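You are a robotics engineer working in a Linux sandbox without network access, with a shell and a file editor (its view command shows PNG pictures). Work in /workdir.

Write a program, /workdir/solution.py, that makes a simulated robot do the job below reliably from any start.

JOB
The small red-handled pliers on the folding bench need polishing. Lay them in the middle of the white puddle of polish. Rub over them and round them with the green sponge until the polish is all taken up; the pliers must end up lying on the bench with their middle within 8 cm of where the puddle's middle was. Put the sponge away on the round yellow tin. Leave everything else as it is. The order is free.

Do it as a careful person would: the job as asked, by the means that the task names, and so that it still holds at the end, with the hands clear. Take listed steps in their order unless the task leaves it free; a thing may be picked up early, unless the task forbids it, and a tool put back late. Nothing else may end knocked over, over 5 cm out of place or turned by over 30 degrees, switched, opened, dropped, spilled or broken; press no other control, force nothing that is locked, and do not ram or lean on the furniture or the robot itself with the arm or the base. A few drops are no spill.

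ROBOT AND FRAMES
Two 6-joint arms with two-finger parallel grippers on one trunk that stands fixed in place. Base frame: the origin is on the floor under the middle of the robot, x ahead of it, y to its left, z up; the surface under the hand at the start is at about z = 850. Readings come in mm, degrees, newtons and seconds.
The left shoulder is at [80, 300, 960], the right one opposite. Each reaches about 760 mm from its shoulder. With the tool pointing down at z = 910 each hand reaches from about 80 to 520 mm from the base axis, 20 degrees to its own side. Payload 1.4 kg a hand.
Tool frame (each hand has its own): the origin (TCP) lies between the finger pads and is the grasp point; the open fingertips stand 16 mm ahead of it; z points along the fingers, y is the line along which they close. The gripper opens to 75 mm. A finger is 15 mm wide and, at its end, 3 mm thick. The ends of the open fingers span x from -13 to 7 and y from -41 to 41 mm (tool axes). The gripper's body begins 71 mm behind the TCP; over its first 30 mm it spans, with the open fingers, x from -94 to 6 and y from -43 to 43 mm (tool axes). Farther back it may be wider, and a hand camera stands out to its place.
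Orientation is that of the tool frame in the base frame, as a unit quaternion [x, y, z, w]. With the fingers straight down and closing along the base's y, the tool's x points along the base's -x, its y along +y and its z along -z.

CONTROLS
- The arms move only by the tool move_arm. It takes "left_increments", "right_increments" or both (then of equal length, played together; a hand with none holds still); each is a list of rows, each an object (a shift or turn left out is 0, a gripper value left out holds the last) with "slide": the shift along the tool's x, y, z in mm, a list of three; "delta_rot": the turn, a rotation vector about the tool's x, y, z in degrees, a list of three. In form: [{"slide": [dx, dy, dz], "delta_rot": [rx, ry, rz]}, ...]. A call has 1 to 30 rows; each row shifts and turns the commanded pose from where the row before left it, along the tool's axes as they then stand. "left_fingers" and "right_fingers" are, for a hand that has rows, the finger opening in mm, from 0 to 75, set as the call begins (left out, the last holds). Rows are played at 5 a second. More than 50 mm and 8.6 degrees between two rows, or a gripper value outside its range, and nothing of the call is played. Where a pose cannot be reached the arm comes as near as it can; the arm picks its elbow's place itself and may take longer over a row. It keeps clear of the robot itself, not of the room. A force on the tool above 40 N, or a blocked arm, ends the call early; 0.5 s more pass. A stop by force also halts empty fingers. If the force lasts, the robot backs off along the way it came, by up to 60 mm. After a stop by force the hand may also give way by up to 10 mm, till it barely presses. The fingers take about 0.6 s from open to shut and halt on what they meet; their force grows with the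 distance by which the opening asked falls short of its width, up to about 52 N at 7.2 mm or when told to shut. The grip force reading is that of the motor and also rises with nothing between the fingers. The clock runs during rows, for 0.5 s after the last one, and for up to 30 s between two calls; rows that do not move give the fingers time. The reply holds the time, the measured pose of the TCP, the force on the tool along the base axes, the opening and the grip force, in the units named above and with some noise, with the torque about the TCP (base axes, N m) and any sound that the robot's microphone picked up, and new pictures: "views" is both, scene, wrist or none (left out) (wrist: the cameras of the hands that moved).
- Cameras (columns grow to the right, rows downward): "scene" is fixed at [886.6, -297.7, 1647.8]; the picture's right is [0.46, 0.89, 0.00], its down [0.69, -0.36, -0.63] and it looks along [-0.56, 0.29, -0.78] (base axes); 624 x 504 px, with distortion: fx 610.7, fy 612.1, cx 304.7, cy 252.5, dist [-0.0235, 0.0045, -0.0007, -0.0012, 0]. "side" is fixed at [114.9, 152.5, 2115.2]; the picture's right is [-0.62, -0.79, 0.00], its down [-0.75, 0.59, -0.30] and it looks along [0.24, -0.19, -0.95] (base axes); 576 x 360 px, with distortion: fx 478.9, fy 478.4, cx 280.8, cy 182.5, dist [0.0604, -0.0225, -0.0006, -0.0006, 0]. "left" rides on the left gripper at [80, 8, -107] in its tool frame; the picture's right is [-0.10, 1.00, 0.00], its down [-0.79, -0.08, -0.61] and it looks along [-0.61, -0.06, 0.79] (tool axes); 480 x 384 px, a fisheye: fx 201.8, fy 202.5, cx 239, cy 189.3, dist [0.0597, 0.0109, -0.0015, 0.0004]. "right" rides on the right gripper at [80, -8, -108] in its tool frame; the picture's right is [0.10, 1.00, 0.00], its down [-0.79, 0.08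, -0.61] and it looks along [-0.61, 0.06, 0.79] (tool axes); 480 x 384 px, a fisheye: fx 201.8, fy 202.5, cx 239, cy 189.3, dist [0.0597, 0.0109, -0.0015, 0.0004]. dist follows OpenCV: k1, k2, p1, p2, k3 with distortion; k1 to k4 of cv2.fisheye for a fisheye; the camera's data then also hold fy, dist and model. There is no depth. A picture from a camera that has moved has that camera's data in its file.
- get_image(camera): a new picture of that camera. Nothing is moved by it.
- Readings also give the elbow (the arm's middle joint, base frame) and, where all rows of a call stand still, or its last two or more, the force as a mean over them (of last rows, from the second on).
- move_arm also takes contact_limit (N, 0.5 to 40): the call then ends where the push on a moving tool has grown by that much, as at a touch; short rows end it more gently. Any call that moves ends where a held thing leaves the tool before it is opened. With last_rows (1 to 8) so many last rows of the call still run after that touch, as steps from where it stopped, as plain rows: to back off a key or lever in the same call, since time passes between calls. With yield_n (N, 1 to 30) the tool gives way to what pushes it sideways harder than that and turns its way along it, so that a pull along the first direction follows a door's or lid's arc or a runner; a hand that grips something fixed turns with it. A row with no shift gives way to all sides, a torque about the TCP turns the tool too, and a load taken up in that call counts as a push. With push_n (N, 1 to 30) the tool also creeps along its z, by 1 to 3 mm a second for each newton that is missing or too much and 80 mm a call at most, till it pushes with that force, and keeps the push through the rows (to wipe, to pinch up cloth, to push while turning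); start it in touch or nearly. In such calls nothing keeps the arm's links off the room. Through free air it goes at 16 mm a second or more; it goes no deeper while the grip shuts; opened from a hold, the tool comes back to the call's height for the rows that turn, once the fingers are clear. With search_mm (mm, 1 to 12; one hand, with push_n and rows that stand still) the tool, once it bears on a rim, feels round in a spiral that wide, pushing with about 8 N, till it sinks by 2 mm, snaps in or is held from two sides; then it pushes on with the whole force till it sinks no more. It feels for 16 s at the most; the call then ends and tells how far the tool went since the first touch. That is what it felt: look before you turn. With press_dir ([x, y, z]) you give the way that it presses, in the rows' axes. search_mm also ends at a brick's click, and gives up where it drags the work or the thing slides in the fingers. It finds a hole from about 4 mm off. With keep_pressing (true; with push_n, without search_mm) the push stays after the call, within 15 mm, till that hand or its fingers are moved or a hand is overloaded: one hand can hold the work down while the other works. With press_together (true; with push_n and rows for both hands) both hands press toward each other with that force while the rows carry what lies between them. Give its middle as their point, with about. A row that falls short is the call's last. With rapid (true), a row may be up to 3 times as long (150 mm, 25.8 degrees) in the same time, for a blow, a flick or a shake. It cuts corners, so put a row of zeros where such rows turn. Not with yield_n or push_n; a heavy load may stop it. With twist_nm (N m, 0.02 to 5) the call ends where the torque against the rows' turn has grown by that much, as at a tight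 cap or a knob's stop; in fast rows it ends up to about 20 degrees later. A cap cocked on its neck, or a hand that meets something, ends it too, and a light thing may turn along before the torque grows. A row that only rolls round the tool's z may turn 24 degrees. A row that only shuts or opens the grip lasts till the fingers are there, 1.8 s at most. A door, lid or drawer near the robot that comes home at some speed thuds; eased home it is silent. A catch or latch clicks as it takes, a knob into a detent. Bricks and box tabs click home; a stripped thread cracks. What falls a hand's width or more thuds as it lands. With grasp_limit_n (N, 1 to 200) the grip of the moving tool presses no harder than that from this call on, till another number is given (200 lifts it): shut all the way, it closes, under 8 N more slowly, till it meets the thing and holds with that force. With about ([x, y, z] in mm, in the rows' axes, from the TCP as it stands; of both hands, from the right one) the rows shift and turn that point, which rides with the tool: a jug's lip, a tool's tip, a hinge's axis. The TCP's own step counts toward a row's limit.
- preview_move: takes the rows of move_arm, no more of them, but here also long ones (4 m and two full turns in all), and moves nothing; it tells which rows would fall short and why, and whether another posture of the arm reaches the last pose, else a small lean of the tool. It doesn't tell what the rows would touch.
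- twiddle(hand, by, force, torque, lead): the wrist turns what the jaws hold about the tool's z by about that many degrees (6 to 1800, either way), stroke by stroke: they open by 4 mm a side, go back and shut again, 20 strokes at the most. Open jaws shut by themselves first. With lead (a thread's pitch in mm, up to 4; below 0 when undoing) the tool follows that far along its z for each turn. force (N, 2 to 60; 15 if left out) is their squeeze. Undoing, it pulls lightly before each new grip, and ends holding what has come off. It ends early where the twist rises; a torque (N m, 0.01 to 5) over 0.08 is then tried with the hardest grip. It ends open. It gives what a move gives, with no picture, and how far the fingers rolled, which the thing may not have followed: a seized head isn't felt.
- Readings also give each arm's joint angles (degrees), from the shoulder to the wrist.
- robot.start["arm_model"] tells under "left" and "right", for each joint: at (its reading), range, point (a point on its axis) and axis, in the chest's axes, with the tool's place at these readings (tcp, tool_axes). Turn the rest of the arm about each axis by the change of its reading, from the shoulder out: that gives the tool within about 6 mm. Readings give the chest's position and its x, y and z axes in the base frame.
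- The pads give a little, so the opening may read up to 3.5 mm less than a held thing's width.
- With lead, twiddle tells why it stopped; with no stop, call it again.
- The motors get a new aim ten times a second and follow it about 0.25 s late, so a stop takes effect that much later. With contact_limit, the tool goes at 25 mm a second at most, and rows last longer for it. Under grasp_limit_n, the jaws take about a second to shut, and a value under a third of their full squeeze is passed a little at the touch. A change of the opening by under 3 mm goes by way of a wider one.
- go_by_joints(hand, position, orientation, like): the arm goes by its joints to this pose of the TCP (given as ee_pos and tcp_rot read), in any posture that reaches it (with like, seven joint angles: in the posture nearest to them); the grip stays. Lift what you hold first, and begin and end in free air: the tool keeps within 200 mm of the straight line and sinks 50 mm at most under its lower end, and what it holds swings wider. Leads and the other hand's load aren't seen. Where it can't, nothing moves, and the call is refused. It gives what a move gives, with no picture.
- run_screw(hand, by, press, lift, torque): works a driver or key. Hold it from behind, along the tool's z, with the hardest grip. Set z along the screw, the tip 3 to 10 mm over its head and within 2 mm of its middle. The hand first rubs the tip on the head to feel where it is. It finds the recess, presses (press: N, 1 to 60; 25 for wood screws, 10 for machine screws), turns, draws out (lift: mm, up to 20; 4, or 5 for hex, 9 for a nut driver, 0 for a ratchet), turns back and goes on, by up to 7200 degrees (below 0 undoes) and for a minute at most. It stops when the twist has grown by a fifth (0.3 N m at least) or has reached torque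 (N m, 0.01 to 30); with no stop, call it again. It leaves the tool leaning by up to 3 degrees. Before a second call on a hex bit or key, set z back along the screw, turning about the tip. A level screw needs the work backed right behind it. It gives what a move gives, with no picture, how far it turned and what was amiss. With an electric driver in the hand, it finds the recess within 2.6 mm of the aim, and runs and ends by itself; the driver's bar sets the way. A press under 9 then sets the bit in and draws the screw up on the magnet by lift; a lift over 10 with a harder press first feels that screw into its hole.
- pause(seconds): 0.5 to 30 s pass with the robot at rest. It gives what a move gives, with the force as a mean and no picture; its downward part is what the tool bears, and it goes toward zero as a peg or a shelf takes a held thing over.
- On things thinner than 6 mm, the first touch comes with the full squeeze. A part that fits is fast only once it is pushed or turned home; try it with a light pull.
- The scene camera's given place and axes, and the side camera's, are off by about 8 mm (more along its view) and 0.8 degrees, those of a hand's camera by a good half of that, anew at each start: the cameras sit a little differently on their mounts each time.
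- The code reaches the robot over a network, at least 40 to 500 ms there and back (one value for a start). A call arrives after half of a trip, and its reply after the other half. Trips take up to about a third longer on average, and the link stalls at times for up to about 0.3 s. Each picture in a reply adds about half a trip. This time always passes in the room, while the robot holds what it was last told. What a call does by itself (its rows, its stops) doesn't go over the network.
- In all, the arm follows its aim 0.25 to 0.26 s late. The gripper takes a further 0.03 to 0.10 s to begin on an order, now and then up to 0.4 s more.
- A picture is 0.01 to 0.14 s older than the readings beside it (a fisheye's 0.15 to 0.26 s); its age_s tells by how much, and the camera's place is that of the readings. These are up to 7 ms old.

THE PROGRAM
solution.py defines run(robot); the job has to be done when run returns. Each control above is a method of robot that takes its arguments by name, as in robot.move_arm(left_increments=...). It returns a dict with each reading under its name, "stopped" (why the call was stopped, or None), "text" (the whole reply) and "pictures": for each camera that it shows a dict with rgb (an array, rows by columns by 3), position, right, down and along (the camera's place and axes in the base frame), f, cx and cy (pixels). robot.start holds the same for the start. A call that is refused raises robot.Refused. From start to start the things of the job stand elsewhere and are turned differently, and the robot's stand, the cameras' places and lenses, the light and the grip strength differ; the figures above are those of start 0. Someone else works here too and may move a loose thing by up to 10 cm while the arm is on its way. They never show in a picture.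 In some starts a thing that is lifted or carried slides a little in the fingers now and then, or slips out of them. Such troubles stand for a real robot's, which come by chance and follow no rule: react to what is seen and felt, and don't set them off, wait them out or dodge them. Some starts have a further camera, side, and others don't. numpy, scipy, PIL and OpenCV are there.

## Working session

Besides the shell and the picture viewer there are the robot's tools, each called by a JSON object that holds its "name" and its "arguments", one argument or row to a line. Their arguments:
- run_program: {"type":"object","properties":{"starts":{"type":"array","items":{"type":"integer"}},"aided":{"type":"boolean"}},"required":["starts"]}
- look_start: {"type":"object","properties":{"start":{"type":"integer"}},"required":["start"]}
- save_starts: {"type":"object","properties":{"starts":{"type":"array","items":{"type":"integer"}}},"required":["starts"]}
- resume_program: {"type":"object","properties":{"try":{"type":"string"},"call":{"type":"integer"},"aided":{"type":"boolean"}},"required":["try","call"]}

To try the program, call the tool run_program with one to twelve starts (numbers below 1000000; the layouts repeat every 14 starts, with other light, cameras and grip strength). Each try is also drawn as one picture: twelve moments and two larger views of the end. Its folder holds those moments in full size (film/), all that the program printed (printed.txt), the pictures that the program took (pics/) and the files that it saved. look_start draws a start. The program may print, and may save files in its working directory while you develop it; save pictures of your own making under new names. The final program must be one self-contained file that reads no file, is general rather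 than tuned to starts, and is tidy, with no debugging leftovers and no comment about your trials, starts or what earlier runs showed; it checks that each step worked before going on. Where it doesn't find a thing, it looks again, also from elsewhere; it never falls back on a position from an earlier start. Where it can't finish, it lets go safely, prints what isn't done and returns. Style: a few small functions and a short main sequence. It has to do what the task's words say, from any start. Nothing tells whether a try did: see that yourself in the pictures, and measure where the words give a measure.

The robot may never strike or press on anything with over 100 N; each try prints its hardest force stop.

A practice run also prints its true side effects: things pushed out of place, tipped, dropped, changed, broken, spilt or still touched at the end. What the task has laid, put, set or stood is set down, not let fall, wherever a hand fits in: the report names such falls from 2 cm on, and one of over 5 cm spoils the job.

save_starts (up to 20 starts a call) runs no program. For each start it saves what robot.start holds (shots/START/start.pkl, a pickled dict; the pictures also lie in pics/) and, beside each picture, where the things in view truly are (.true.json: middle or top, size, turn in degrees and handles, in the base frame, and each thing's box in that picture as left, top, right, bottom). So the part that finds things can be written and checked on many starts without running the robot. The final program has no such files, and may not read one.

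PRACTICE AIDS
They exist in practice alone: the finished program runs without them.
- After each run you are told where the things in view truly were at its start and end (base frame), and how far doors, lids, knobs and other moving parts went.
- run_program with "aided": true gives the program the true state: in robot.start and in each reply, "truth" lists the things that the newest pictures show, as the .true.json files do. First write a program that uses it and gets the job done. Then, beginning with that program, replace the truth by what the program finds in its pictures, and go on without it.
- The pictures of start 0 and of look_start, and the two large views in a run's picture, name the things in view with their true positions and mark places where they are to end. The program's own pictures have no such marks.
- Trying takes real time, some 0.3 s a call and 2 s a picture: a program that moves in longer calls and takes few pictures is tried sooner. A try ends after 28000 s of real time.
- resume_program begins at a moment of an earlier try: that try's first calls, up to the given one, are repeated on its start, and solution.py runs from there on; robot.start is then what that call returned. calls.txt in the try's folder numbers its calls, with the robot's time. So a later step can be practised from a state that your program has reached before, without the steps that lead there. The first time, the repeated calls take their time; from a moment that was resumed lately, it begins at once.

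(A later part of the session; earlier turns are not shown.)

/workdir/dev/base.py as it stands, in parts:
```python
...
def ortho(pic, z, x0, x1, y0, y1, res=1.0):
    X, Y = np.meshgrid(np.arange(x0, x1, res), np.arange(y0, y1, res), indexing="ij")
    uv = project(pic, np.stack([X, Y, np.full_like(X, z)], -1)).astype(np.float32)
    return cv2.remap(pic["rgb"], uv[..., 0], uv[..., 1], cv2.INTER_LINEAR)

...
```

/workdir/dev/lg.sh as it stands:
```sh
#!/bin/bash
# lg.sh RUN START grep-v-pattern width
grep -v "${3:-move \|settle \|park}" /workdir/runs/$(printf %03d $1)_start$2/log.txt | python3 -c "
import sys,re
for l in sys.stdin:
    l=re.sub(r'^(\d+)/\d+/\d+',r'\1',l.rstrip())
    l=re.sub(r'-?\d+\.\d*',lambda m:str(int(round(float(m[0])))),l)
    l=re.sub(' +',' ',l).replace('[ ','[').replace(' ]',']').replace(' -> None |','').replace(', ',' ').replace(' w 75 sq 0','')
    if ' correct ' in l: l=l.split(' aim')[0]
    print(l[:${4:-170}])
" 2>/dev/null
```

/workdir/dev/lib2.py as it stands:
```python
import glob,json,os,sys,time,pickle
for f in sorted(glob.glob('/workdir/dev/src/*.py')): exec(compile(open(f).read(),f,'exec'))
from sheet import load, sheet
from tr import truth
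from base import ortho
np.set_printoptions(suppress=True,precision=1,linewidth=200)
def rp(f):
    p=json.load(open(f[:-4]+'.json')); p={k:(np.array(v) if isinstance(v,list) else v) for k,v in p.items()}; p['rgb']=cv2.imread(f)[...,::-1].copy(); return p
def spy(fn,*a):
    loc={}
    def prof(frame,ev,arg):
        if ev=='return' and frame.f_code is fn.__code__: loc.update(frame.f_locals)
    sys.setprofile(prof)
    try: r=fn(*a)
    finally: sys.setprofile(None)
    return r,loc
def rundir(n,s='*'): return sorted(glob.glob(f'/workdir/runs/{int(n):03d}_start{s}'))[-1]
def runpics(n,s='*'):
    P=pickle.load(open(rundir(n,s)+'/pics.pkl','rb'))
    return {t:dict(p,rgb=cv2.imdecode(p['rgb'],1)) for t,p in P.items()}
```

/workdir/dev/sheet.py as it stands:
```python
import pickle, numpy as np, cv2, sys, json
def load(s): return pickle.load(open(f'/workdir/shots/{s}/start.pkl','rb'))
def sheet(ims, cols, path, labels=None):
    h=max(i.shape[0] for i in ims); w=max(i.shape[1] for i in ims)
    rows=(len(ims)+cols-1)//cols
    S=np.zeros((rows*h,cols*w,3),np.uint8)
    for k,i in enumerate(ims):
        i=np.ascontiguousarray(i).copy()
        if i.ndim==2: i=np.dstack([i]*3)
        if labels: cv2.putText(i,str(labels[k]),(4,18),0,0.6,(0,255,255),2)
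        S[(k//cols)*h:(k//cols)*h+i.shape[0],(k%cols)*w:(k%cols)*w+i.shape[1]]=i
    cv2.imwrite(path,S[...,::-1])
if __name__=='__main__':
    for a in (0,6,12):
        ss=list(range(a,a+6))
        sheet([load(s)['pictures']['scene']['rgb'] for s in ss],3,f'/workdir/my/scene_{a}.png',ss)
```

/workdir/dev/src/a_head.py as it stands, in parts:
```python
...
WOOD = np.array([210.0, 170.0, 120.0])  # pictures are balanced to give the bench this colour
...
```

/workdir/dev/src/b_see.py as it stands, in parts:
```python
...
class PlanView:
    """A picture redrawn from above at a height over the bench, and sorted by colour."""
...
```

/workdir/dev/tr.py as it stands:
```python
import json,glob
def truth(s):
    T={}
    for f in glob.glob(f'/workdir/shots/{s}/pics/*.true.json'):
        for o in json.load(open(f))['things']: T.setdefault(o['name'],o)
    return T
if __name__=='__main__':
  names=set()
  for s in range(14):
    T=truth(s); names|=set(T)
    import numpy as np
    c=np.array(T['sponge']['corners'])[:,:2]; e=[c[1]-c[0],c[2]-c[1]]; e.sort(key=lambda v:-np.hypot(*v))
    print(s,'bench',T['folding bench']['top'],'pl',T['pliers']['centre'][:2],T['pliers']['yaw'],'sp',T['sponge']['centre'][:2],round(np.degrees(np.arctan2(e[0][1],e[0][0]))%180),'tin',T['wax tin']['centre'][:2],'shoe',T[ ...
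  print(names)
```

{"name": "run_program", "arguments": {
  "starts": [106,1028,1037,1074,1099,1112,1015,16,25,1036],
  "aided": true
}}

```text
start 106: the program ran to its end; ended at 386 s after 174 calls; force stops 0; side effects: none; picture: runs/029_start106/film.png
truly, at the start (base frame, mm): pliers middle [494.0, -184.0, 858.0], turned 92.0 degrees; folding bench top [738.0, -250.0, 850.0], turned -90.0 degrees; sponge middle [436.0, 196.0, 866.0]; wax tin middle [570.0, 276.0, 859.0], turned 26.0 degrees; shoe middle [558.0, 431.0, 887.0], turned -90.0 degrees; shoe middle [558.0, 549.0, 887.0], turned -90.0 degrees; shoe dryer dial middle [788.0, 305.0, 914.0], turned to 0.0 degrees (shut 0.0, open 90.0); ironing pad middle [628.0, -650.0, 854.0], turned -90.0 degrees; tea towel middle [628.0, -653.0, 859.0], its own corners [[479.0, -456.0, 859.0], [479.0, -818.0, 862.0], [759.0, -837.0, 860.0], [758.0, -476.0, 865.0]], 100% lying open
truly, at the end (base frame, mm): pliers middle [579.0, 27.0, 858.0], turned -8.0 degrees; folding bench top [738.0, -250.0, 850.0], turned -90.0 degrees; sponge middle [580.0, 272.0, 884.0]; wax tin middle [570.0, 276.0, 859.0], turned 26.0 degrees; shoe middle [558.0, 431.0, 887.0], turned -90.0 degrees; shoe middle [558.0, 549.0, 887.0], turned -90.0 degrees
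truly, parts that move: shoe dryer dial turns from 0 (shut) to 90 (open) degrees: 0 at the start, 0 to 0 on the way, 0 at the end; shoe dryer lid turns from 0 (shut) to 100 (open) degrees: -0 at the start, -0 to -0 on the way, -0 at the end

start 1028: the program ran to its end; ended at 489 s after 241 calls; force stops 0; side effects: none; picture: runs/029_start1028/film.png
truly, at the start (base frame, mm): pliers middle [446.0, -265.0, 858.0], turned -167.0 degrees; folding bench top [688.0, -250.0, 850.0], turned -90.0 degrees; sponge middle [395.0, 20.0, 866.0]; wax tin middle [545.0, 241.0, 859.0], turned 117.0 degrees; shoe middle [508.0, 431.0, 887.0], turned -90.0 degrees; shoe middle [508.0, 549.0, 887.0], turned -90.0 degrees; shoe dryer dial middle [738.0, 305.0, 914.0], turned to 0.0 degrees (shut 0.0, open 90.0); ironing pad middle [578.0, -650.0, 854.0], turned -90.0 degrees; tea towel middle [578.0, -653.0, 859.0], its own corners [[429.0, -456.0, 859.0], [429.0, -818.0, 862.0], [709.0, -837.0, 860.0], [708.0, -476.0, 865.0]], 100% lying open
truly, at the end (base frame, mm): pliers middle [516.0, 5.0, 858.0], turned 170.0 degrees; folding bench top [688.0, -250.0, 850.0], turned -90.0 degrees; sponge middle [551.0, 242.0, 884.0]; wax tin middle [545.0, 241.0, 859.0], turned 117.0 degrees; shoe middle [508.0, 431.0, 887.0], turned -90.0 degrees; shoe middle [508.0, 549.0, 887.0], turned -90.0 degrees
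truly, parts that move: shoe dryer dial turns from 0 (shut) to 90 (open) degrees: 0 at the start, 0 to 0 on the way, 0 at the end; shoe dryer lid turns from 0 (shut) to 100 (open) degrees: -0 at the start, -0 to -0 on the way, -0 at the end

start 1037: the program ran to its end; ended at 1113 s after 527 calls; force stops 0; side effects: none; picture: runs/029_start1037/film.png
truly, at the start (base frame, mm): pliers middle [404.0, -184.0, 858.0], turned -166.0 degrees; folding bench top [688.0, -250.0, 850.0], turned -90.0 degrees; sponge middle [474.0, 156.0, 866.0]; wax tin middle [594.0, 300.0, 859.0], turned 160.0 degrees; shoe middle [508.0, 431.0, 887.0], turned -90.0 degrees; shoe middle [508.0, 549.0, 887.0], turned -90.0 degrees; shoe dryer dial middle [738.0, 305.0, 914.0], turned to 0.0 degrees (shut 0.0, open 90.0); ironing pad middle [578.0, -650.0, 854.0], turned -90.0 degrees; tea towel middle [578.0, -653.0, 859.0], its own corners [[429.0, -456.0, 859.0], [429.0, -818.0, 862.0], [709.0, -837.0, 860.0], [708.0, -476.0, 865.0]], 100% lying open
truly, at the end (base frame, mm): pliers middle [476.0, -6.0, 858.0], turned -173.0 degrees; folding bench top [688.0, -250.0, 850.0], turned -90.0 degrees; sponge middle [609.0, 299.0, 884.0]; wax tin middle [594.0, 300.0, 859.0], turned 160.0 degrees; shoe middle [508.0, 431.0, 887.0], turned -90.0 degrees; shoe middle [508.0, 549.0, 887.0], turned -90.0 degrees
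truly, parts that move: shoe dryer dial turns from 0 (shut) to 90 (open) degrees: 0 at the start, 0 to 0 on the way, 0 at the end; shoe dryer lid turns from 0 (shut) to 100 (open) degrees: -0 at the start, -0 to -0 on the way, -0 at the end
Trouble: polish is left.

start 1074: the program ran to its end; ended at 576 s after 285 calls; force stops 0; side effects: none; picture: runs/029_start1074/film.png
truly, at the start (base frame, mm): pliers middle [403.0, -222.0, 858.0], turned -166.0 degrees; folding bench top [688.0, -300.0, 850.0], turned -90.0 degrees; sponge middle [409.0, 110.0, 866.0]; wax tin middle [682.0, 118.0, 859.0], turned -103.0 degrees; shoe middle [508.0, 381.0, 887.0], turned -90.0 degrees; shoe middle [508.0, 499.0, 887.0], turned -90.0 degrees; shoe dryer dial middle [738.0, 255.0, 914.0], turned to 0.0 degrees (shut 0.0, open 90.0); ironing pad middle [578.0, -700.0, 854.0], turned -90.0 degrees; tea towel middle [578.0, -703.0, 859.0], its own corners [[429.0, -506.0, 859.0], [429.0, -868.0, 862.0], [709.0, -887.0, 860.0], [708.0, -526.0, 865.0]], 100% lying open
truly, at the end (base frame, mm): pliers middle [523.0, -19.0, 858.0], turned 159.0 degrees; folding bench top [688.0, -300.0, 850.0], turned -90.0 degrees; sponge middle [683.0, 120.0, 884.0]; wax tin middle [682.0, 118.0, 859.0], turned -103.0 degrees; shoe middle [508.0, 381.0, 887.0], turned -90.0 degrees; shoe middle [508.0, 499.0, 887.0], turned -90.0 degrees
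truly, parts that move: shoe dryer dial turns from 0 (shut) to 90 (open) degrees: 0 at the start, 0 to 0 on the way, 0 at the end; shoe dryer lid turns from 0 (shut) to 100 (open) degrees: -0 at the start, -0 to -0 on the way, -0 at the end
Trouble: someone has moved the pliers.

start 1099: the program ran to its end; ended at 475 s after 220 calls; force stops 0; side effects: none; picture: runs/029_start1099/film.png
truly, at the start (base frame, mm): pliers middle [433.0, -94.0, 858.0], turned 2.0 degrees; folding bench top [688.0, -250.0, 850.0], turned -90.0 degrees; sponge middle [483.0, 139.0, 866.0]; wax tin middle [684.0, 131.0, 859.0], turned 46.0 degrees; shoe middle [508.0, 431.0, 887.0], turned -90.0 degrees; shoe middle [508.0, 549.0, 887.0], turned -90.0 degrees; shoe dryer dial middle [738.0, 305.0, 914.0], turned to 0.0 degrees (shut 0.0, open 90.0); ironing pad middle [578.0, -650.0, 854.0], turned -90.0 degrees; tea towel middle [578.0, -653.0, 859.0], its own corners [[429.0, -456.0, 859.0], [429.0, -818.0, 862.0], [709.0, -837.0, 860.0], [708.0, -476.0, 865.0]], 100% lying open
truly, at the end (base frame, mm): pliers middle [522.0, 30.0, 858.0], turned 6.0 degrees; folding bench top [688.0, -250.0, 850.0], turned -90.0 degrees; sponge middle [685.0, 131.0, 884.0]; wax tin middle [684.0, 131.0, 859.0], turned 46.0 degrees; shoe middle [508.0, 431.0, 887.0], turned -90.0 degrees; shoe middle [508.0, 549.0, 887.0], turned -90.0 degrees
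truly, parts that move: shoe dryer dial turns from 0 (shut) to 90 (open) degrees: 0 at the start, 0 to 0 on the way, 0 at the end; shoe dryer lid turns from 0 (shut) to 100 (open) degrees: -0 at the start, -0 to -0 on the way, -0 at the end
Trouble: the pliers do not lie as they were seen.

start 1112: the program ran to its end; ended at 413 s after 206 calls; force stops 0; side effects: none; picture: runs/029_start1112/film.png
truly, at the start (base frame, mm): pliers middle [446.0, -265.0, 858.0], turned -167.0 degrees; folding bench top [688.0, -250.0, 850.0], turned -90.0 degrees; sponge middle [395.0, 20.0, 866.0]; wax tin middle [545.0, 241.0, 859.0], turned 117.0 degrees; shoe middle [508.0, 431.0, 887.0], turned -90.0 degrees; shoe middle [508.0, 549.0, 887.0], turned -90.0 degrees; shoe dryer dial middle [738.0, 305.0, 914.0], turned to 0.0 degrees (shut 0.0, open 90.0); ironing pad middle [578.0, -650.0, 854.0], turned -90.0 degrees; tea towel middle [578.0, -653.0, 859.0], its own corners [[429.0, -456.0, 859.0], [429.0, -818.0, 862.0], [709.0, -837.0, 860.0], [708.0, -476.0, 865.0]], 100% lying open
truly, at the end (base frame, mm): pliers middle [520.0, -8.0, 858.0], turned 163.0 degrees; folding bench top [688.0, -250.0, 850.0], turned -90.0 degrees; sponge middle [548.0, 239.0, 884.0]; wax tin middle [545.0, 241.0, 859.0], turned 117.0 degrees; shoe middle [508.0, 431.0, 887.0], turned -90.0 degrees; shoe middle [508.0, 549.0, 887.0], turned -90.0 degrees
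truly, parts that move: shoe dryer dial turns from 0 (shut) to 90 (open) degrees: 0 at the start, 0 to 0 on the way, 0 at the end; shoe dryer lid turns from 0 (shut) to 100 (open) degrees: -0 at the start, -0 to -0 on the way, -0 at the end

start 1015: the program ran to its end; ended at 333 s after 171 calls; force stops 0; side effects: none; picture: runs/029_start1015/film.png
truly, at the start (base frame, mm): pliers middle [433.0, -94.0, 858.0], turned 2.0 degrees; folding bench top [688.0, -250.0, 850.0], turned -90.0 degrees; sponge middle [483.0, 139.0, 866.0]; wax tin middle [684.0, 131.0, 859.0], turned 46.0 degrees; shoe middle [508.0, 431.0, 887.0], turned -90.0 degrees; shoe middle [508.0, 549.0, 887.0], turned -90.0 degrees; shoe dryer dial middle [738.0, 305.0, 914.0], turned to 0.0 degrees (shut 0.0, open 90.0); ironing pad middle [578.0, -650.0, 854.0], turned -90.0 degrees; tea towel middle [578.0, -653.0, 859.0], its own corners [[429.0, -456.0, 859.0], [429.0, -818.0, 862.0], [709.0, -837.0, 860.0], [708.0, -476.0, 865.0]], 100% lying open
truly, at the end (base frame, mm): pliers middle [527.0, 17.0, 858.0], turned 1.0 degrees; folding bench top [688.0, -250.0, 850.0], turned -90.0 degrees; sponge middle [685.0, 129.0, 884.0]; wax tin middle [684.0, 131.0, 859.0], turned 46.0 degrees; shoe middle [508.0, 431.0, 887.0], turned -90.0 degrees; shoe middle [508.0, 549.0, 887.0], turned -90.0 degrees
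truly, parts that move: shoe dryer dial turns from 0 (shut) to 90 (open) degrees: 0 at the start, 0 to 0 on the way, 0 at the end; shoe dryer lid turns from 0 (shut) to 100 (open) degrees: -0 at the start, -0 to -0 on the way, -0 at the end

start 16: the program ran to its end; ended at 1957 s after 909 calls; force stops 0; side effects: none; picture: runs/029_start16/film.png
truly, at the start (base frame, mm): pliers middle [525.0, -188.0, 858.0], turned 39.0 degrees; folding bench top [688.0, -250.0, 850.0], turned -90.0 degrees; sponge middle [381.0, 97.0, 866.0]; wax tin middle [613.0, 244.0, 859.0], turned -37.0 degrees; shoe middle [508.0, 431.0, 887.0], turned -90.0 degrees; shoe middle [508.0, 549.0, 887.0], turned -90.0 degrees; shoe dryer dial middle [738.0, 305.0, 914.0], turned to 0.0 degrees (shut 0.0, open 90.0); ironing pad middle [578.0, -650.0, 854.0], turned -90.0 degrees; tea towel middle [578.0, -653.0, 859.0], its own corners [[429.0, -456.0, 859.0], [429.0, -818.0, 862.0], [709.0, -837.0, 860.0], [708.0, -476.0, 865.0]], 100% lying open
truly, at the end (base frame, mm): pliers middle [513.0, -61.0, 858.0], turned -8.0 degrees; folding bench top [688.0, -250.0, 850.0], turned -90.0 degrees; sponge middle [618.0, 298.0, 879.0]; wax tin middle [617.0, 242.0, 859.0], turned -37.0 degrees; shoe middle [508.0, 431.0, 887.0], turned -90.0 degrees; shoe middle [508.0, 549.0, 887.0], turned -90.0 degrees
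truly, parts that move: shoe dryer dial turns from 0 (shut) to 90 (open) degrees: 0 at the start, 0 to 0 on the way, 0 at the end; shoe dryer lid turns from 0 (shut) to 100 (open) degrees: -0 at the start, -0 to -0 on the way, -0 at the end
Trouble: polish is left.
Trouble: polish is left.
Trouble: polish is left.
Trouble: polish is left.
Trouble: polish is left.
Trouble: polish is left.
Trouble: polish is left.
Not done: taking up all the polish.
Trouble: the left hand is held back.
Trouble: the left hand is held back.
Trouble: the left hand is held back.
Trouble: the left hand is held back.
Trouble: the left hand is held back.
Trouble: the left hand is held back.
Trouble: the left hand is held back.
Not done: putting the sponge on the tin.

start 25: the program ran to its end; ended at 522 s after 255 calls; force stops 0; side effects: none; picture: runs/029_start25/film.png
truly, at the start (base frame, mm): pliers middle [585.0, -230.0, 858.0], turned 91.0 degrees; folding bench top [688.0, -250.0, 850.0], turned -90.0 degrees; sponge middle [462.0, 255.0, 866.0]; wax tin middle [636.0, 168.0, 859.0], turned 155.0 degrees; shoe middle [508.0, 431.0, 887.0], turned -90.0 degrees; shoe middle [508.0, 549.0, 887.0], turned -90.0 degrees; shoe dryer dial middle [738.0, 305.0, 914.0], turned to 0.0 degrees (shut 0.0, open 90.0); ironing pad middle [578.0, -650.0, 854.0], turned -90.0 degrees; tea towel middle [578.0, -653.0, 859.0], its own corners [[429.0, -456.0, 859.0], [429.0, -818.0, 862.0], [709.0, -837.0, 860.0], [708.0, -476.0, 865.0]], 100% lying open
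truly, at the end (base frame, mm): pliers middle [520.0, 22.0, 858.0], turned 1.0 degrees; folding bench top [688.0, -250.0, 850.0], turned -90.0 degrees; sponge middle [646.0, 167.0, 884.0]; wax tin middle [636.0, 168.0, 859.0], turned 155.0 degrees; shoe middle [508.0, 431.0, 887.0], turned -90.0 degrees; shoe middle [508.0, 549.0, 887.0], turned -90.0 degrees
truly, parts that move: shoe dryer dial turns from 0 (shut) to 90 (open) degrees: 0 at the start, 0 to 0 on the way, 0 at the end; shoe dryer lid turns from 0 (shut) to 100 (open) degrees: -0 at the start, -0 to -0 on the way, -0 at the end
Trouble: the pliers slipped out of the right hand.
Trouble: the pliers slipped out of the right hand.
Trouble: the pliers slipped out of the right hand.

start 1036: the program ran to its end; ended at 594 s after 257 calls; force stops 0; side effects: none; picture: runs/029_start1036/film.png
truly, at the start (base frame, mm): pliers middle [454.0, -261.0, 858.0], turned 3.0 degrees; folding bench top [738.0, -400.0, 850.0], turned -90.0 degrees; sponge middle [462.0, 93.0, 866.0]; wax tin middle [687.0, 18.0, 859.0], turned 64.0 degrees; shoe middle [558.0, 281.0, 887.0], turned -90.0 degrees; shoe middle [558.0, 399.0, 887.0], turned -90.0 degrees; shoe dryer dial middle [788.0, 155.0, 914.0], turned to 0.0 degrees (shut 0.0, open 90.0)
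truly, at the end (base frame, mm): pliers middle [575.0, -156.0, 858.0], turned -40.0 degrees; folding bench top [738.0, -400.0, 850.0], turned -90.0 degrees; sponge middle [685.0, 26.0, 884.0]; wax tin middle [687.0, 18.0, 859.0], turned 64.0 degrees; shoe middle [558.0, 281.0, 887.0], turned -90.0 degrees; shoe middle [558.0, 399.0, 887.0], turned -90.0 degrees
truly, parts that move: shoe dryer dial turns from 0 (shut) to 90 (open) degrees: 0 at the start, 0 to 0 on the way, 0 at the end; shoe dryer lid turns from 0 (shut) to 100 (open) degrees: -0 at the start, -0 to -0 on the way, -0 at the end
Trouble: the pliers slipped out of the right hand.
```

```bash
cd /workdir/dev; ./lg.sh 29 16 "move \|settle \|park\|TRUE\|draw_sp\|look \|flanks\|touch_down\|fingers\|let_go\|look_closely\|correct\|plan_\|take_pl\|_right>\|polish_left" 130 | sed -n '/wipe_up/,$p' | head -48; echo ......; ./lg.sh 29 16 "park\|TRUE pliers" 170 | sed -n '/put_sponge_away/,$p' | head -40; cat rounds.py
```

```text
108 wipe_up
108 take_sponge
112 find_pliers <112_scene> -> ([503 -75 858],-2,1)
113 find_polish <110_left> cells9006 cells1509 -> n5 at [472 -68]
113 find_polish <113_scene> cells9006 cells1509 -> []
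113 lay_pliers -7 24
114 find_pliers <114_scene> -> ([503 -75 858],-2,1)
134 find_pliers <134_scene> -> ([516 9 858],-8,1)
134 lay_pliers -> ([516 9 858],-8,1)
134 rub ((-29,-52),(1,-52),(-59,-52),(1,-40),(-59,-40),(1,-64),(-59,-64),(1,-52))
144 find_pliers <144_scene> -> ([516 9 858],-7,0)
145 find_polish <142_left> cells9006 cells1506 -> []
145 find_polish <145_scene> cells9006 cells1506 -> []
145 rub ((-29,-52),(1,-52),(-59,-52),(1,-40),(-59,-40),(1,-64),(-59,-64),(1,-52))
155 find_pliers <155_scene> -> ([516 9 858],-8,1)
156 find_polish <153_left> cells9006 cells1508 -> n5 at [474 -36]
156 find_polish <156_scene> cells9006 cells1508 -> []
156 lay_pliers -7 50
157 find_pliers <157_scene> -> ([516 9 858],-7,0)
178 find_pliers <178_scene> -> ([517 35 858],-8,1)
178 lay_pliers -> ([517 35 858],-8,1)
178 rub ((-31,-20),(-1,-20),(-61,-20),(-1,-10),(-61,-10),(-1,-32),(-61,-32),(-1,-20))
188 find_pliers <188_scene> -> ([517 35 858],-8,1)
189 find_polish <186_left> cells9006 cells1510 -> n29 at [476 -10]
189 find_polish <189_scene> cells9006 cells1510 -> []
189 lay_pliers -7 -50
190 find_pliers <190_scene> -> ([517 35 858],-8,1)
210 find_pliers <210_scene> -> ([503 -63 858],-9,1)
210 lay_pliers -> ([503 -63 858],-9,1)
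210 rub ((-32,28),(-2,28),(-62,28),(-2,28),(-62,28),(-2,28),(-62,28),(-2,28))
220 find_pliers <220_scene> -> ([503 -63 858],-9,1)
221 find_polish <218_left> cells9006 cells1504 -> n119 at [469 7]
221 find_polish <221_scene> cells9006 cells1504 -> []
221 rub ((-41,28),(-11,28),(-71,28),(-11,34),(-71,34),(-11,28),(-71,28),(-11,28))
231 find_pliers <231_scene> -> ([502 -63 858],-9,1)
232 find_polish <229_left> cells9006 cells1504 -> n155 at [453 7]
232 find_polish <232_scene> cells9006 cells1504 -> []
232 rub ((-57,28),(-27,28),(-87,28),(-27,32),(-87,32),(-27,28),(-87,28),(-27,28))
242 find_pliers <242_scene> -> ([503 -63 858],-9,1)
243 find_polish <240_left> cells9006 cells1505 -> n155 at [452 14]
243 find_polish <243_scene> cells9006 cells1505 -> []
243 rub ((-59,29),(-29,29),(-89,29),(-29,41),(-89,41),(-29,28),(-89,28),(-29,29))
253 find_pliers <253_scene> -> ([503 -63 858],-9,1)
254 find_polish <251_left> cells9006 cells1504 -> n118 at [463 -5]
254 find_polish <254_scene> cells9006 cells1504 -> []
254 rub ((-60,28),(-30,28),(-90,28),(-30,33),(-90,33),(-30,28),(-90,28),(-30,28))
260 !! wipe_up: polish is left
260 stand_back
......
794 put_sponge_away
794 take_sponge
794 approach_tin
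795 TRUE sponge [606 193 913] [933]
795 move left aim [590 150 926 -6 40 0] lag [-13 40 -3] w 29 sq 13 F [-6 1 -1]
796 look left -> <796_left> | aim [590 150 926 -6 40 0] lag [-13 40 -3] w 29 sq 13 F [-7 1 -1] cam [-4 1 3]
796 find_tin_closely <796_left> -> None
796 draw_sponge_back
797 TRUE sponge [451 260 909] [929]
797 move left aim [433 223 926 -36 40 0] lag [-9 41 -8] w 29 sq 13 F [4 -1 -1]
797 follow_tin
798 find_tin <798_scene> -> [605 239 868]
799 TRUE sponge [607 197 912] [932]
799 move left aim [590 150 926 -6 40 0] lag [-12 42 -4] w 29 sq 13 F [-5 2 -1]
800 look left -> <800_left> | aim [590 150 926 -6 40 0] lag [-12 42 -4] w 29 sq 13 F [-5 2 -1] cam [-4 1 3]
800 find_tin_closely <800_left> -> None
800 draw_sponge_back
801 TRUE sponge [450 259 910] [930]
801 move left aim [433 223 926 -36 40 0] lag [-9 40 -7] w 29 sq 13 F [4 0 0]
801 follow_tin
802 TRUE sponge [450 259 909] [929]
802 find_tin <802_scene> -> [605 239 868]
803 TRUE sponge [608 198 912] [931]
803 move left aim [590 150 926 -6 40 0] lag [-12 43 -4] w 29 sq 14 F [-6 2 0]
804 look left -> <804_left> | aim [590 150 926 -6 40 0] lag [-12 43 -4] w 29 sq 12 F [-6 2 -1] cam [-4 1 3]
804 find_tin_closely <804_left> -> None
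804 draw_sponge_back
805 TRUE sponge [447 260 909] [929]
805 move left aim [433 223 926 -36 40 0] lag [-12 42 -8] w 29 sq 13 F [6 -1 0]
805 follow_tin
806 find_tin <806_scene> -> [605 239 868]
807 find_tin <807_scene> -> [605 239 868]
807 approach_tin -> [605 239 868]
808 TRUE sponge [615 286 904] [924]
808 move left aim [599 240 918 -6 40 0] lag [-14 42 -5] w 29 sq 13 F [-11 2 -2]
808 !! settle: the left hand is held back
808 stand_back
808 draw_sponge_back
809 TRUE sponge [451 289 911] [931]
809 move left aim [433 253 926 -36 40 0] lag [-9 40 -6] w 29 sq 13 F [3 0 1]
from lib2 import *
import re
ims=[];lab=[]; n=int(sys.argv[1]); N=int(sys.argv[2])
for s in map(int,sys.argv[3:]):
    P=runpics(n,s); L=open(rundir(n,s)+'/log.txt').read()
    x,y={0:(570,-160),8:(570,-10),9:(520,40)}.get(s%14,(520,-60) if s%14 in (3,4,5,10,13) else (520,-10))
    ks=list(dict.fromkeys(re.findall(r'find_polish <(\d+_scene)>',L)))[:N-1]+[[k for k in P if k.endswith('scene')][-1]]
    for i in range(N):
        im=ortho(P[ks[min(i,len(ks)-1)]],850,x-105,x+105,y-145,y+115,1.2)
        ims.append(im if i<len(ks) else im*0); lab.append(f'{s} {ks[i]}' if i<len(ks) else '')
sheet(ims,N,'/workdir/my/a.png',lab)
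```

```bash
cd /workdir/dev; ./lg.sh 29 16 "TRUE" 170 | grep -A1 "draw_sponge_back" | grep "move left" | sed 's/move left//; s/w 2.*//' | awk 'NR<12 || NR%6==0'; grep "!!" ../runs/029_start16/log.txt | cut -c1-200 | head -20; for s in 1037 1028 25 106; do echo $s; ./lg.sh 29 $s "TRUE" 170 | grep -A1 "draw_sponge_back" | grep "move left" | sed 's/move left.*lag//; s/w 2.*//' | tr '\n' ' '; done
cat > v.py <<'EOF'
from lib2 import *
P=runpics(29,16); ims=[]; lab=[]
for t in ('110_left','153_left','218_left','229_left'):
    ims.append(P[t]['rgb']); lab.append(t)
for t in ('110_left','153_left','218_left','229_left'):
    ims.append(ortho(P[t],850,380,630,-170,140,0.65)); lab.append(t); print(P[t]['position'])
sheet(ims,4,'/workdir/my/a.png',lab)
EOF
python3 v.py
```

```text
43  aim [433 223 926 -36 40 0] lag [-1 0 2] 
82  aim [433 223 926 -36 40 0] lag [1 -2 0] 
101  aim [433 223 926 -36 40 0] lag [0 -1 -4] 
111  aim [433 223 926 -36 40 0] lag [0 1 -1] 
143  aim [433 223 926 -36 40 0] lag [0 1 -6] 
154  aim [433 223 926 -36 40 0] lag [0 2 -5] 
187  aim [433 223 926 -36 40 0] lag [-2 1 -7] 
219  aim [433 223 926 -36 40 0] lag [0 4 -6] 
230  aim [433 223 926 -36 40 0] lag [0 3 -6] 
241  aim [433 223 926 -36 40 0] lag [1 4 -7] 
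252  aim [433 223 926 -36 40 0] lag [-1 4 -7] 
261  aim [433 253 926 -36 40 0] lag [-7 5 -7] 
319  aim [433 223 926 -36 40 0] lag [-5 9 -11] 
375  aim [433 223 926 -36 40 0] lag [-5 12 -14] 
439  aim [433 253 926 -36 40 0] lag [-13 19 -9] 
497  aim [433 223 926 -36 40 0] lag [-10 21 -10] 
553  aim [433 223 926 -36 40 0] lag [-7 28 -10] 
617  aim [433 253 926 -36 40 0] lag [-10 30 -4] 
675  aim [433 223 926 -36 40 0] lag [-8 35 -7] 
731  aim [433 223 926 -36 40 0] lag [-7 38 -8] 
797  aim [433 223 926 -36 40 0] lag [-9 41 -8] 
820  aim [433 223 926 -36 40 0] lag [-8 42 -6] 
842  aim [433 223 926 -36 40 0] lag [-10 41 -6] 
865  aim [433 223 926 -36 40 0] lag [-10 43 -6] 
887  aim [433 223 926 -36 40 0] lag [-8 46 -8] 
40/63/111     !! text (call 40): stopped in row 3 (left hand): the held thing left the tool; the commanded pose is now the measured one
41/64/113     !! text (call 41): stopped in row 2 (left hand): the held thing left the tool; the commanded pose is now the measured one
42/65/116     !! text (call 42): stopped in row 3 (left hand): the held thing left the tool; the commanded pose is now the measured one
88/146/427     !! text (call 88): left hand out of reach, approached as far as the arm can: row 23 (row 23: the arm can't take that pose from this posture; short by 4.0 mm and 0.0 degrees)
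260/521/1660   !! wipe_up: polish is left
349/726/2201   !! wipe_up: polish is left
438/928/2740   !! wipe_up: polish is left
527/1134/3344   !! wipe_up: polish is left
616/1338/3892   !! wipe_up: polish is left
705/1546/4420   !! wipe_up: polish is left
794/1753/5074   !! wipe_up: polish is left
808/1778/5166   !! settle: the left hand is held back
823/1805/5281   !! settle: the left hand is held back
838/1832/5380   !! settle: the left hand is held back
853/1860/5480   !! settle: the left hand is held back
868/1887/5581   !! settle: the left hand is held back
883/1915/5679   !! settle: the left hand is held back
898/1943/5774   !! settle: the left hand is held back
903/1949/5794     !! text (call 903): left hand out of reach, approached as far as the arm can: row 1 (row 1: the arm can't take that pose from this posture; short by 0.0 mm and 4.0 degrees)
1037
57  [1 -2 -4] w 32 sq 5 F [5 1 2] 101  [-1 -1 0]  146  [6 -1 -2]  159  [0 1 1]  175  [6 2 -8]  191  [6 3 -4]  206  [7 1 -5]  221  [6 1 -5]  236  [6 3 -6]  251  [6 2 -6]  315  [5 3 -4]  328  [2 5 -7]  331  [5 6 -8]  345  [3 4 -6]  359  [6 5 -8]  423  [6 3 -7]  437  [6 6 -8]  451  [1 3 -10]  465  [3 4 -9]  479  [0 4 -9]  1028
68  [-1 0 -1]  106  [4 1 0]  124  [4 0 -1]  135  [0 2 0]  190  [2 1 1]  201  [2 4 -1]  25
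44  [-2 0 -1]  82  [-2 1 -4]  101  [-1 1 0]  111  [4 2 -4]  128  [1 1 -3]  134  [3 -2 1]  147  [2 -2 -2]  163  [0 0 -4]  169  [0 -2 -1]  192  [3 0 0]  225  [2 0 1]  236  [-1 1 -2]  106
43  [-3 0 -1] w 30 sq 13 F [-4 0 0] 84  [-3 -2 -5] w 30 sq 13 F [5 -1 1] 102  [4 0 -2] w 30 sq 12 F [4 0 -1] 112  [3 1 -2] w 30 sq 12 F [5 -1 1] 145  [2 -2 -4] w 30 sq 13 F [6 0 -1] 156  [0 3 -4] w 30 sq 12 F [1 -1 -1] [411.1 -16.9 958.6]
[383.2 -47.1 956.4]
[387.2   9.7 954.7]
[382.1  28.5 955.1]
```

View /workdir/my/a.png

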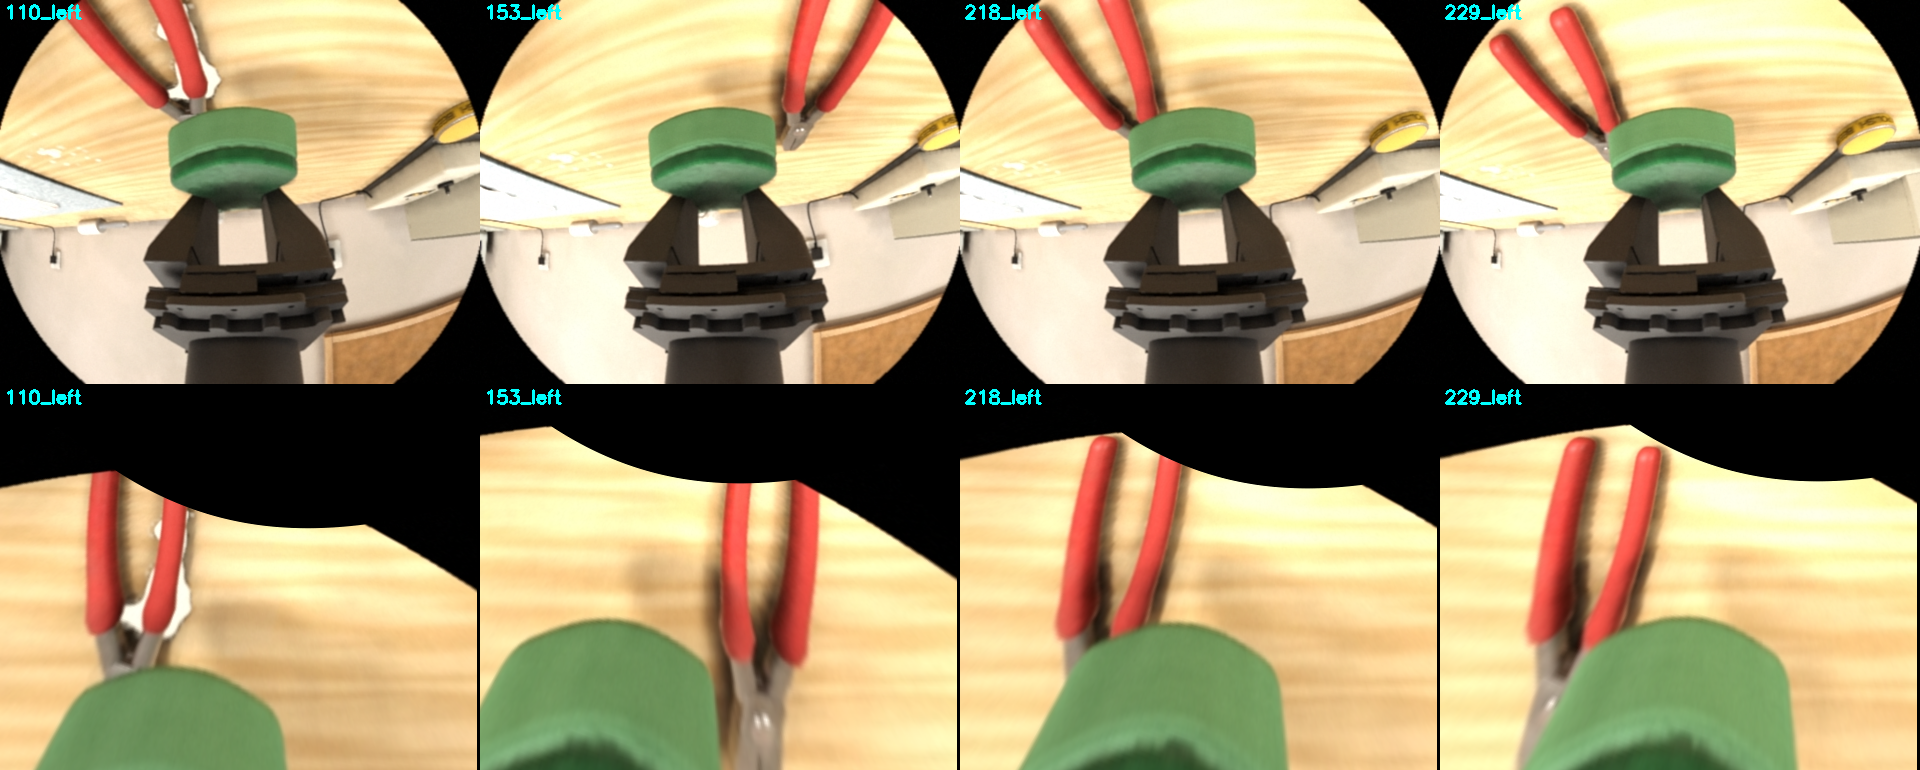

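```bash
cd /workdir/dev; ./lg.sh 29 1037 "move \|settle \|park\|TRUE\|draw_sp\|look \|flanks\|touch_down\|fingers\|let_go\|look_closely\|plan_\|take_pl\|polish_left\|-> None\|-> \[\]" 100 | cut -c1-100 | sed 's/cells[0-9]* //g' | head -90; cat > v.py <<'EOF'
from lib2 import *
P=runpics(29,16)
for t,pts in (('229_left',[(270,20),(300,15),(250,30),(300,80),(100,200),(425,140),(425,122)]),('110_left',[(212,80),(180,80)])):
    print(PlanView(P[t]).gain,WOOD/PlanView(P[t]).gain,[P[t]['rgb'][v,u].tolist() for u,v in pts])
EOF
python3 v.py
```

```text
0 survey
6 find_puddle <6_right> -> [541 24 850]
8 find_tin <8_scene> -> [590 284 868]
11 find_pliers <11_right> -> ([419 -181 866],-164,0)
13 find_sponge <13_scene> -> ([469 141 866],77,rot[0 0 0])
13 choose_way
13 lay_in_puddle
13 lay_pliers 50
16 find_pliers <16_right> -> ([418 -181 866],-164,0)
20 find_pliers <20_right> -> ([413 -186 871],-164,0)
22 find_pliers <22_right> -> ([417 -182 865],-165,0)
40 find_pliers <40_right> -> ([546 40 872],-132,0)
41 lay_pliers -> ([546 40 872],-132,0)
41 rub_over
41 take_sponge
42 find_sponge <42_scene> 18 -> ([463 122 884],77,rot[-2 0 0])
42 find_sponge <42_scene> -> ([469 142 866],78,rot[0 0 0])
42 find_sponge <42_scene> -> ([469 142 866],78,rot[0 0 0])
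45 find_sponge <45_left> 18 -> ([477 146 861],76,rot[0 -3 0])
45 find_sponge <45_left> -> ([477 146 861],76,rot[0 -3 0])
45 find_sponge <45_left> -> ([477 146 861],76,rot[0 -3 0])
47 find_sponge <47_left> -> ([465 143 867],76,rot[1 0 0])
47 find_sponge <47_left> -> ([465 143 867],76,rot[1 0 0])
49 find_sponge <49_left> -> ([469 140 867],76,rot[0 0 0])
49 find_sponge <49_left> -> ([469 140 867],76,rot[0 0 0])
54 !! text (call 54): stopped in row 2 (left hand): the held thing left the tool; the commanded pose
55 !! text (call 55): stopped in row 2 (left hand): the held thing left the tool; the commanded pose
57 lay_pliers 50
61 !! text (call 61): stopped in row 2 (left hand): the held thing left the tool; the commanded pose
63 find_pliers <63_right> -> ([546 40 872],-132,0)
64 lay_pliers -> ([546 40 872],-132,0)
67 find_pliers <67_right> -> ([548 32 872],-132,0)
69 find_pliers <69_right> -> ([549 40 870],-133,1)
75 rub [[51 58]
 [98 104]] 16
80 rub [[51 58]
 [98 104]] 16
85 rub [[51 58]
 [98 104]] 16
90 rub [[51 58]
 [98 104]] 16
95 rub [[51 58]
 [98 104]] 16
105 rub_round
105 take_sponge
105 lay_pliers 4
110 find_pliers <110_right> -> ([568 40 864],-172,3)
114 find_pliers <114_right> -> ([553 23 871],-175,0)
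116 find_pliers <116_right> -> ([567 38 863],-175,0)
132 find_pliers <132_right> -> ([554 35 864],-170,3)
133 lay_pliers -> ([554 35 864],-170,3)
133 rub ((0,-65),(25,-53),(-35,-53),(25,-53),(-35,-53),(0,-65))
139 rub ([14 10],[30 10],[22 24],[6 24],[-2 10],[6 -4],[22 -4],[30 10]) 16
149 find_pliers <149_right> -> ([563 27 865],-173,1)
150 rub ((22,83),(22,-15),(25,-7),(-35,-7),(25,3),(-35,3),(25,15),(-35,15))
156 wipe_up
156 take_sponge
162 find_pliers <162_right> -> ([560 24 867],-173,0)
164 find_polish <158_left> -> n214 at [544 -35]
164 rub ((-11,-70),(19,-70),(-41,-70),(19,-66),(-41,-66),(19,-82),(-41,-82),(19,-70))
171 !! text (call 171): left hand out of reach approached as far as the arm can: row 9 (row 9: the a
172 !! text (call 172): left hand out of reach approached as far as the arm can: row 2 (row 2: the a
180 find_pliers <180_right> -> ([542 35 865],-166,8)
182 find_polish <174_left> -> n450 at [532 -36]
182 rub ((-7,-63),(23,-63),(-37,-63),(23,-55),(-37,-55),(23,-75),(-37,-75),(23,-63))
194 find_pliers <194_right> -> ([513 5 869],-161,26)
196 find_polish <190_left> -> n786 at [536 -38]
196 rub ((-15,-92),(15,-92),(-45,-92),(15,-92),(-45,-92),(15,-95),(-45,-95),(15,-92))
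209 find_pliers <209_right> -> ([504 8 867],-167,26)
211 find_polish <205_left> -> n873 at [529 -39]
211 rub ((-14,-96),(16,-96),(-44,-96),(16,-96),(-44,-96),(16,-96),(-44,-96),(16,-96))
224 find_pliers <224_right> -> ([508 11 864],-168,28)
226 find_polish <220_left> -> n876 at [530 -36]
226 rub ((-12,-95),(18,-95),(-42,-95),(18,-95),(-42,-95),(18,-95),(-42,-95),(18,-95))
239 find_pliers <239_right> -> ([503 13 862],-169,28)
241 find_polish <235_left> -> n921 at [531 -36]
241 rub ((-14,-96),(16,-96),(-44,-96),(16,-96),(-44,-96),(16,-96),(-44,-96),(16,-96))
254 find_pliers <254_right> -> ([496 14 862],-174,27)
256 find_polish <250_left> -> n623 at [514 -38]
256 lay_pliers 4 1
259 find_pliers <259_right> -> ([496 12 862],-173,26)
263 find_pliers <263_right> -> ([489 17 864],-175,26)
265 find_pliers <265_right> -> ([494 13 861],-176,26)
282 find_pliers <282_right> -> ([555 38 860],-177,2)
286 find_pliers <286_right> -> ([547 33 862],-180,0)
288 find_pliers <288_right> -> ([555 37 858],180,1)
305 find_pliers <305_right> -> ([551 38 860],-171,2)
306 lay_pliers -> ([551 38 860],-171,2)
306 rub ((-23,-75),(7,-75),(-53,-75),(7,-63),(-53,-63),(7,-87),(-53,-87),(7,-75))
318 find_pliers <318_right> -> ([526 32 864],-169,2)
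[0.8 0.7 0.7] [255.3 240.9 170.2] [[254, 255, 224], [255, 255, 220], [255, 255, 232], [252, 208, 142], [255, 255, 206], [253, 246, 118], [130, 94, 25]]
[0.8 0.8 0.8] [254.  219.1 156.1] [[255, 254, 240], [255, 230, 209]]
```

```bash
cd /workdir/dev; cat t_pol2.py; grep -n "burnt" src/*.py; sed -n '/def polish_left/,/def follow_tin/p' src/d_job.py
```

```text
from lib2 import *
import re
num=lambda s:np.array(re.findall(r'-?\d+\.?\d*',s),float)
for d in [d for n in sys.argv[1:] for d in sorted(glob.glob(f'/workdir/runs/{int(n):03d}_start*'))]:
    s=int(d.split('start')[1]); n=d.split('/')[-1][:3]; P=runpics(n,s); out=[]; pus=[]
    for l in open(d+'/log.txt'):
        if m:=re.search(r'find_pliers <\d+_s\w+> -> \((.*)',l): v=num(m[1]); pl=(v[:3],v[3],v[4])
        if m:=re.search(r'find_puddle <\d+_s\w+> -> \[(.*)',l): pu=num(m[1]); pus.append(pu)
        if m:=re.search(r'find_polish <(.*?)>',l):
            A=apart(GRID,pu)<110; M=np.any([apart(GRID,q)<28 for q in pliers_parts(*pl)[1]],axis=0)
            p=P[m[1]]
            if 'side' in m[1]: p=dict(p,position=p['position']+pus[0]-pus[1])
            out.append(f'{m[1]}:{len(find_polish(p,A,M))}')
    print(s,*out)
    def polish_left(self, spot):
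        """Look closely at a spot and from afar at all round it: the places where polish shows, and the pliers."""
        self.rubber.move(self.sponge_over(spot + (45, 0), CARRY))
        close = self.rubber.look()
        self.draw_sponge_back()
        pliers = self.locate(find_pliers, "pliers")
        area = (abs(self.places(GRID) - (0, -20)) < (100, 90)).all(-1)
        metal = np.any([apart(GRID, point) < 28 for point in pliers_parts(*pliers)[1]], axis=0)
        pics = (close, *map(self.picture, self.cameras))
        return self.places(np.vstack([find_polish(pic, area, metal) for pic in pics])), pliers

    def wipe_up(self):
        """Rub beside the pliers till no polish has shown twice running. They are lifted off what they cover."""
        self.take_sponge()
        spot, clean = np.array([0, -20]), 0
        for _ in range(8):
            left, pliers = self.polish_left(spot)
            middle, far, near = self.flanks(pliers)
            clean = 0 if len(left) or self.polish_covered else clean + 1
            if clean == 2:
                return
            if len(left):
                spot = left[apart(left, left[abs(left[:, 1] - middle[1]).argmax()]) < 50].mean(0)
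            elif self.polish_covered:
                spot = middle + (0, 12)
            if far + 25 < spot[1] < near - 25:
                self.polish_covered = True
                across = np.clip(spot[1] - np.copysign(76, spot[1]), -50, 50)
                middle, far, near = self.flanks(self.lay_pliers(self.way, across))
                self.polish_covered = False
            lanes = spot[1] + np.array([0, 12, -12, 0])
            lanes = np.maximum(lanes, near - 10) if spot[1] > middle[1] else np.minimum(lanes, far + 10)
            self.rub([(spot[0], lanes[0]), *strokes(spot[0], lanes)])
        raise Failed("polish is left")

    def follow_tin(self, within=150):
```

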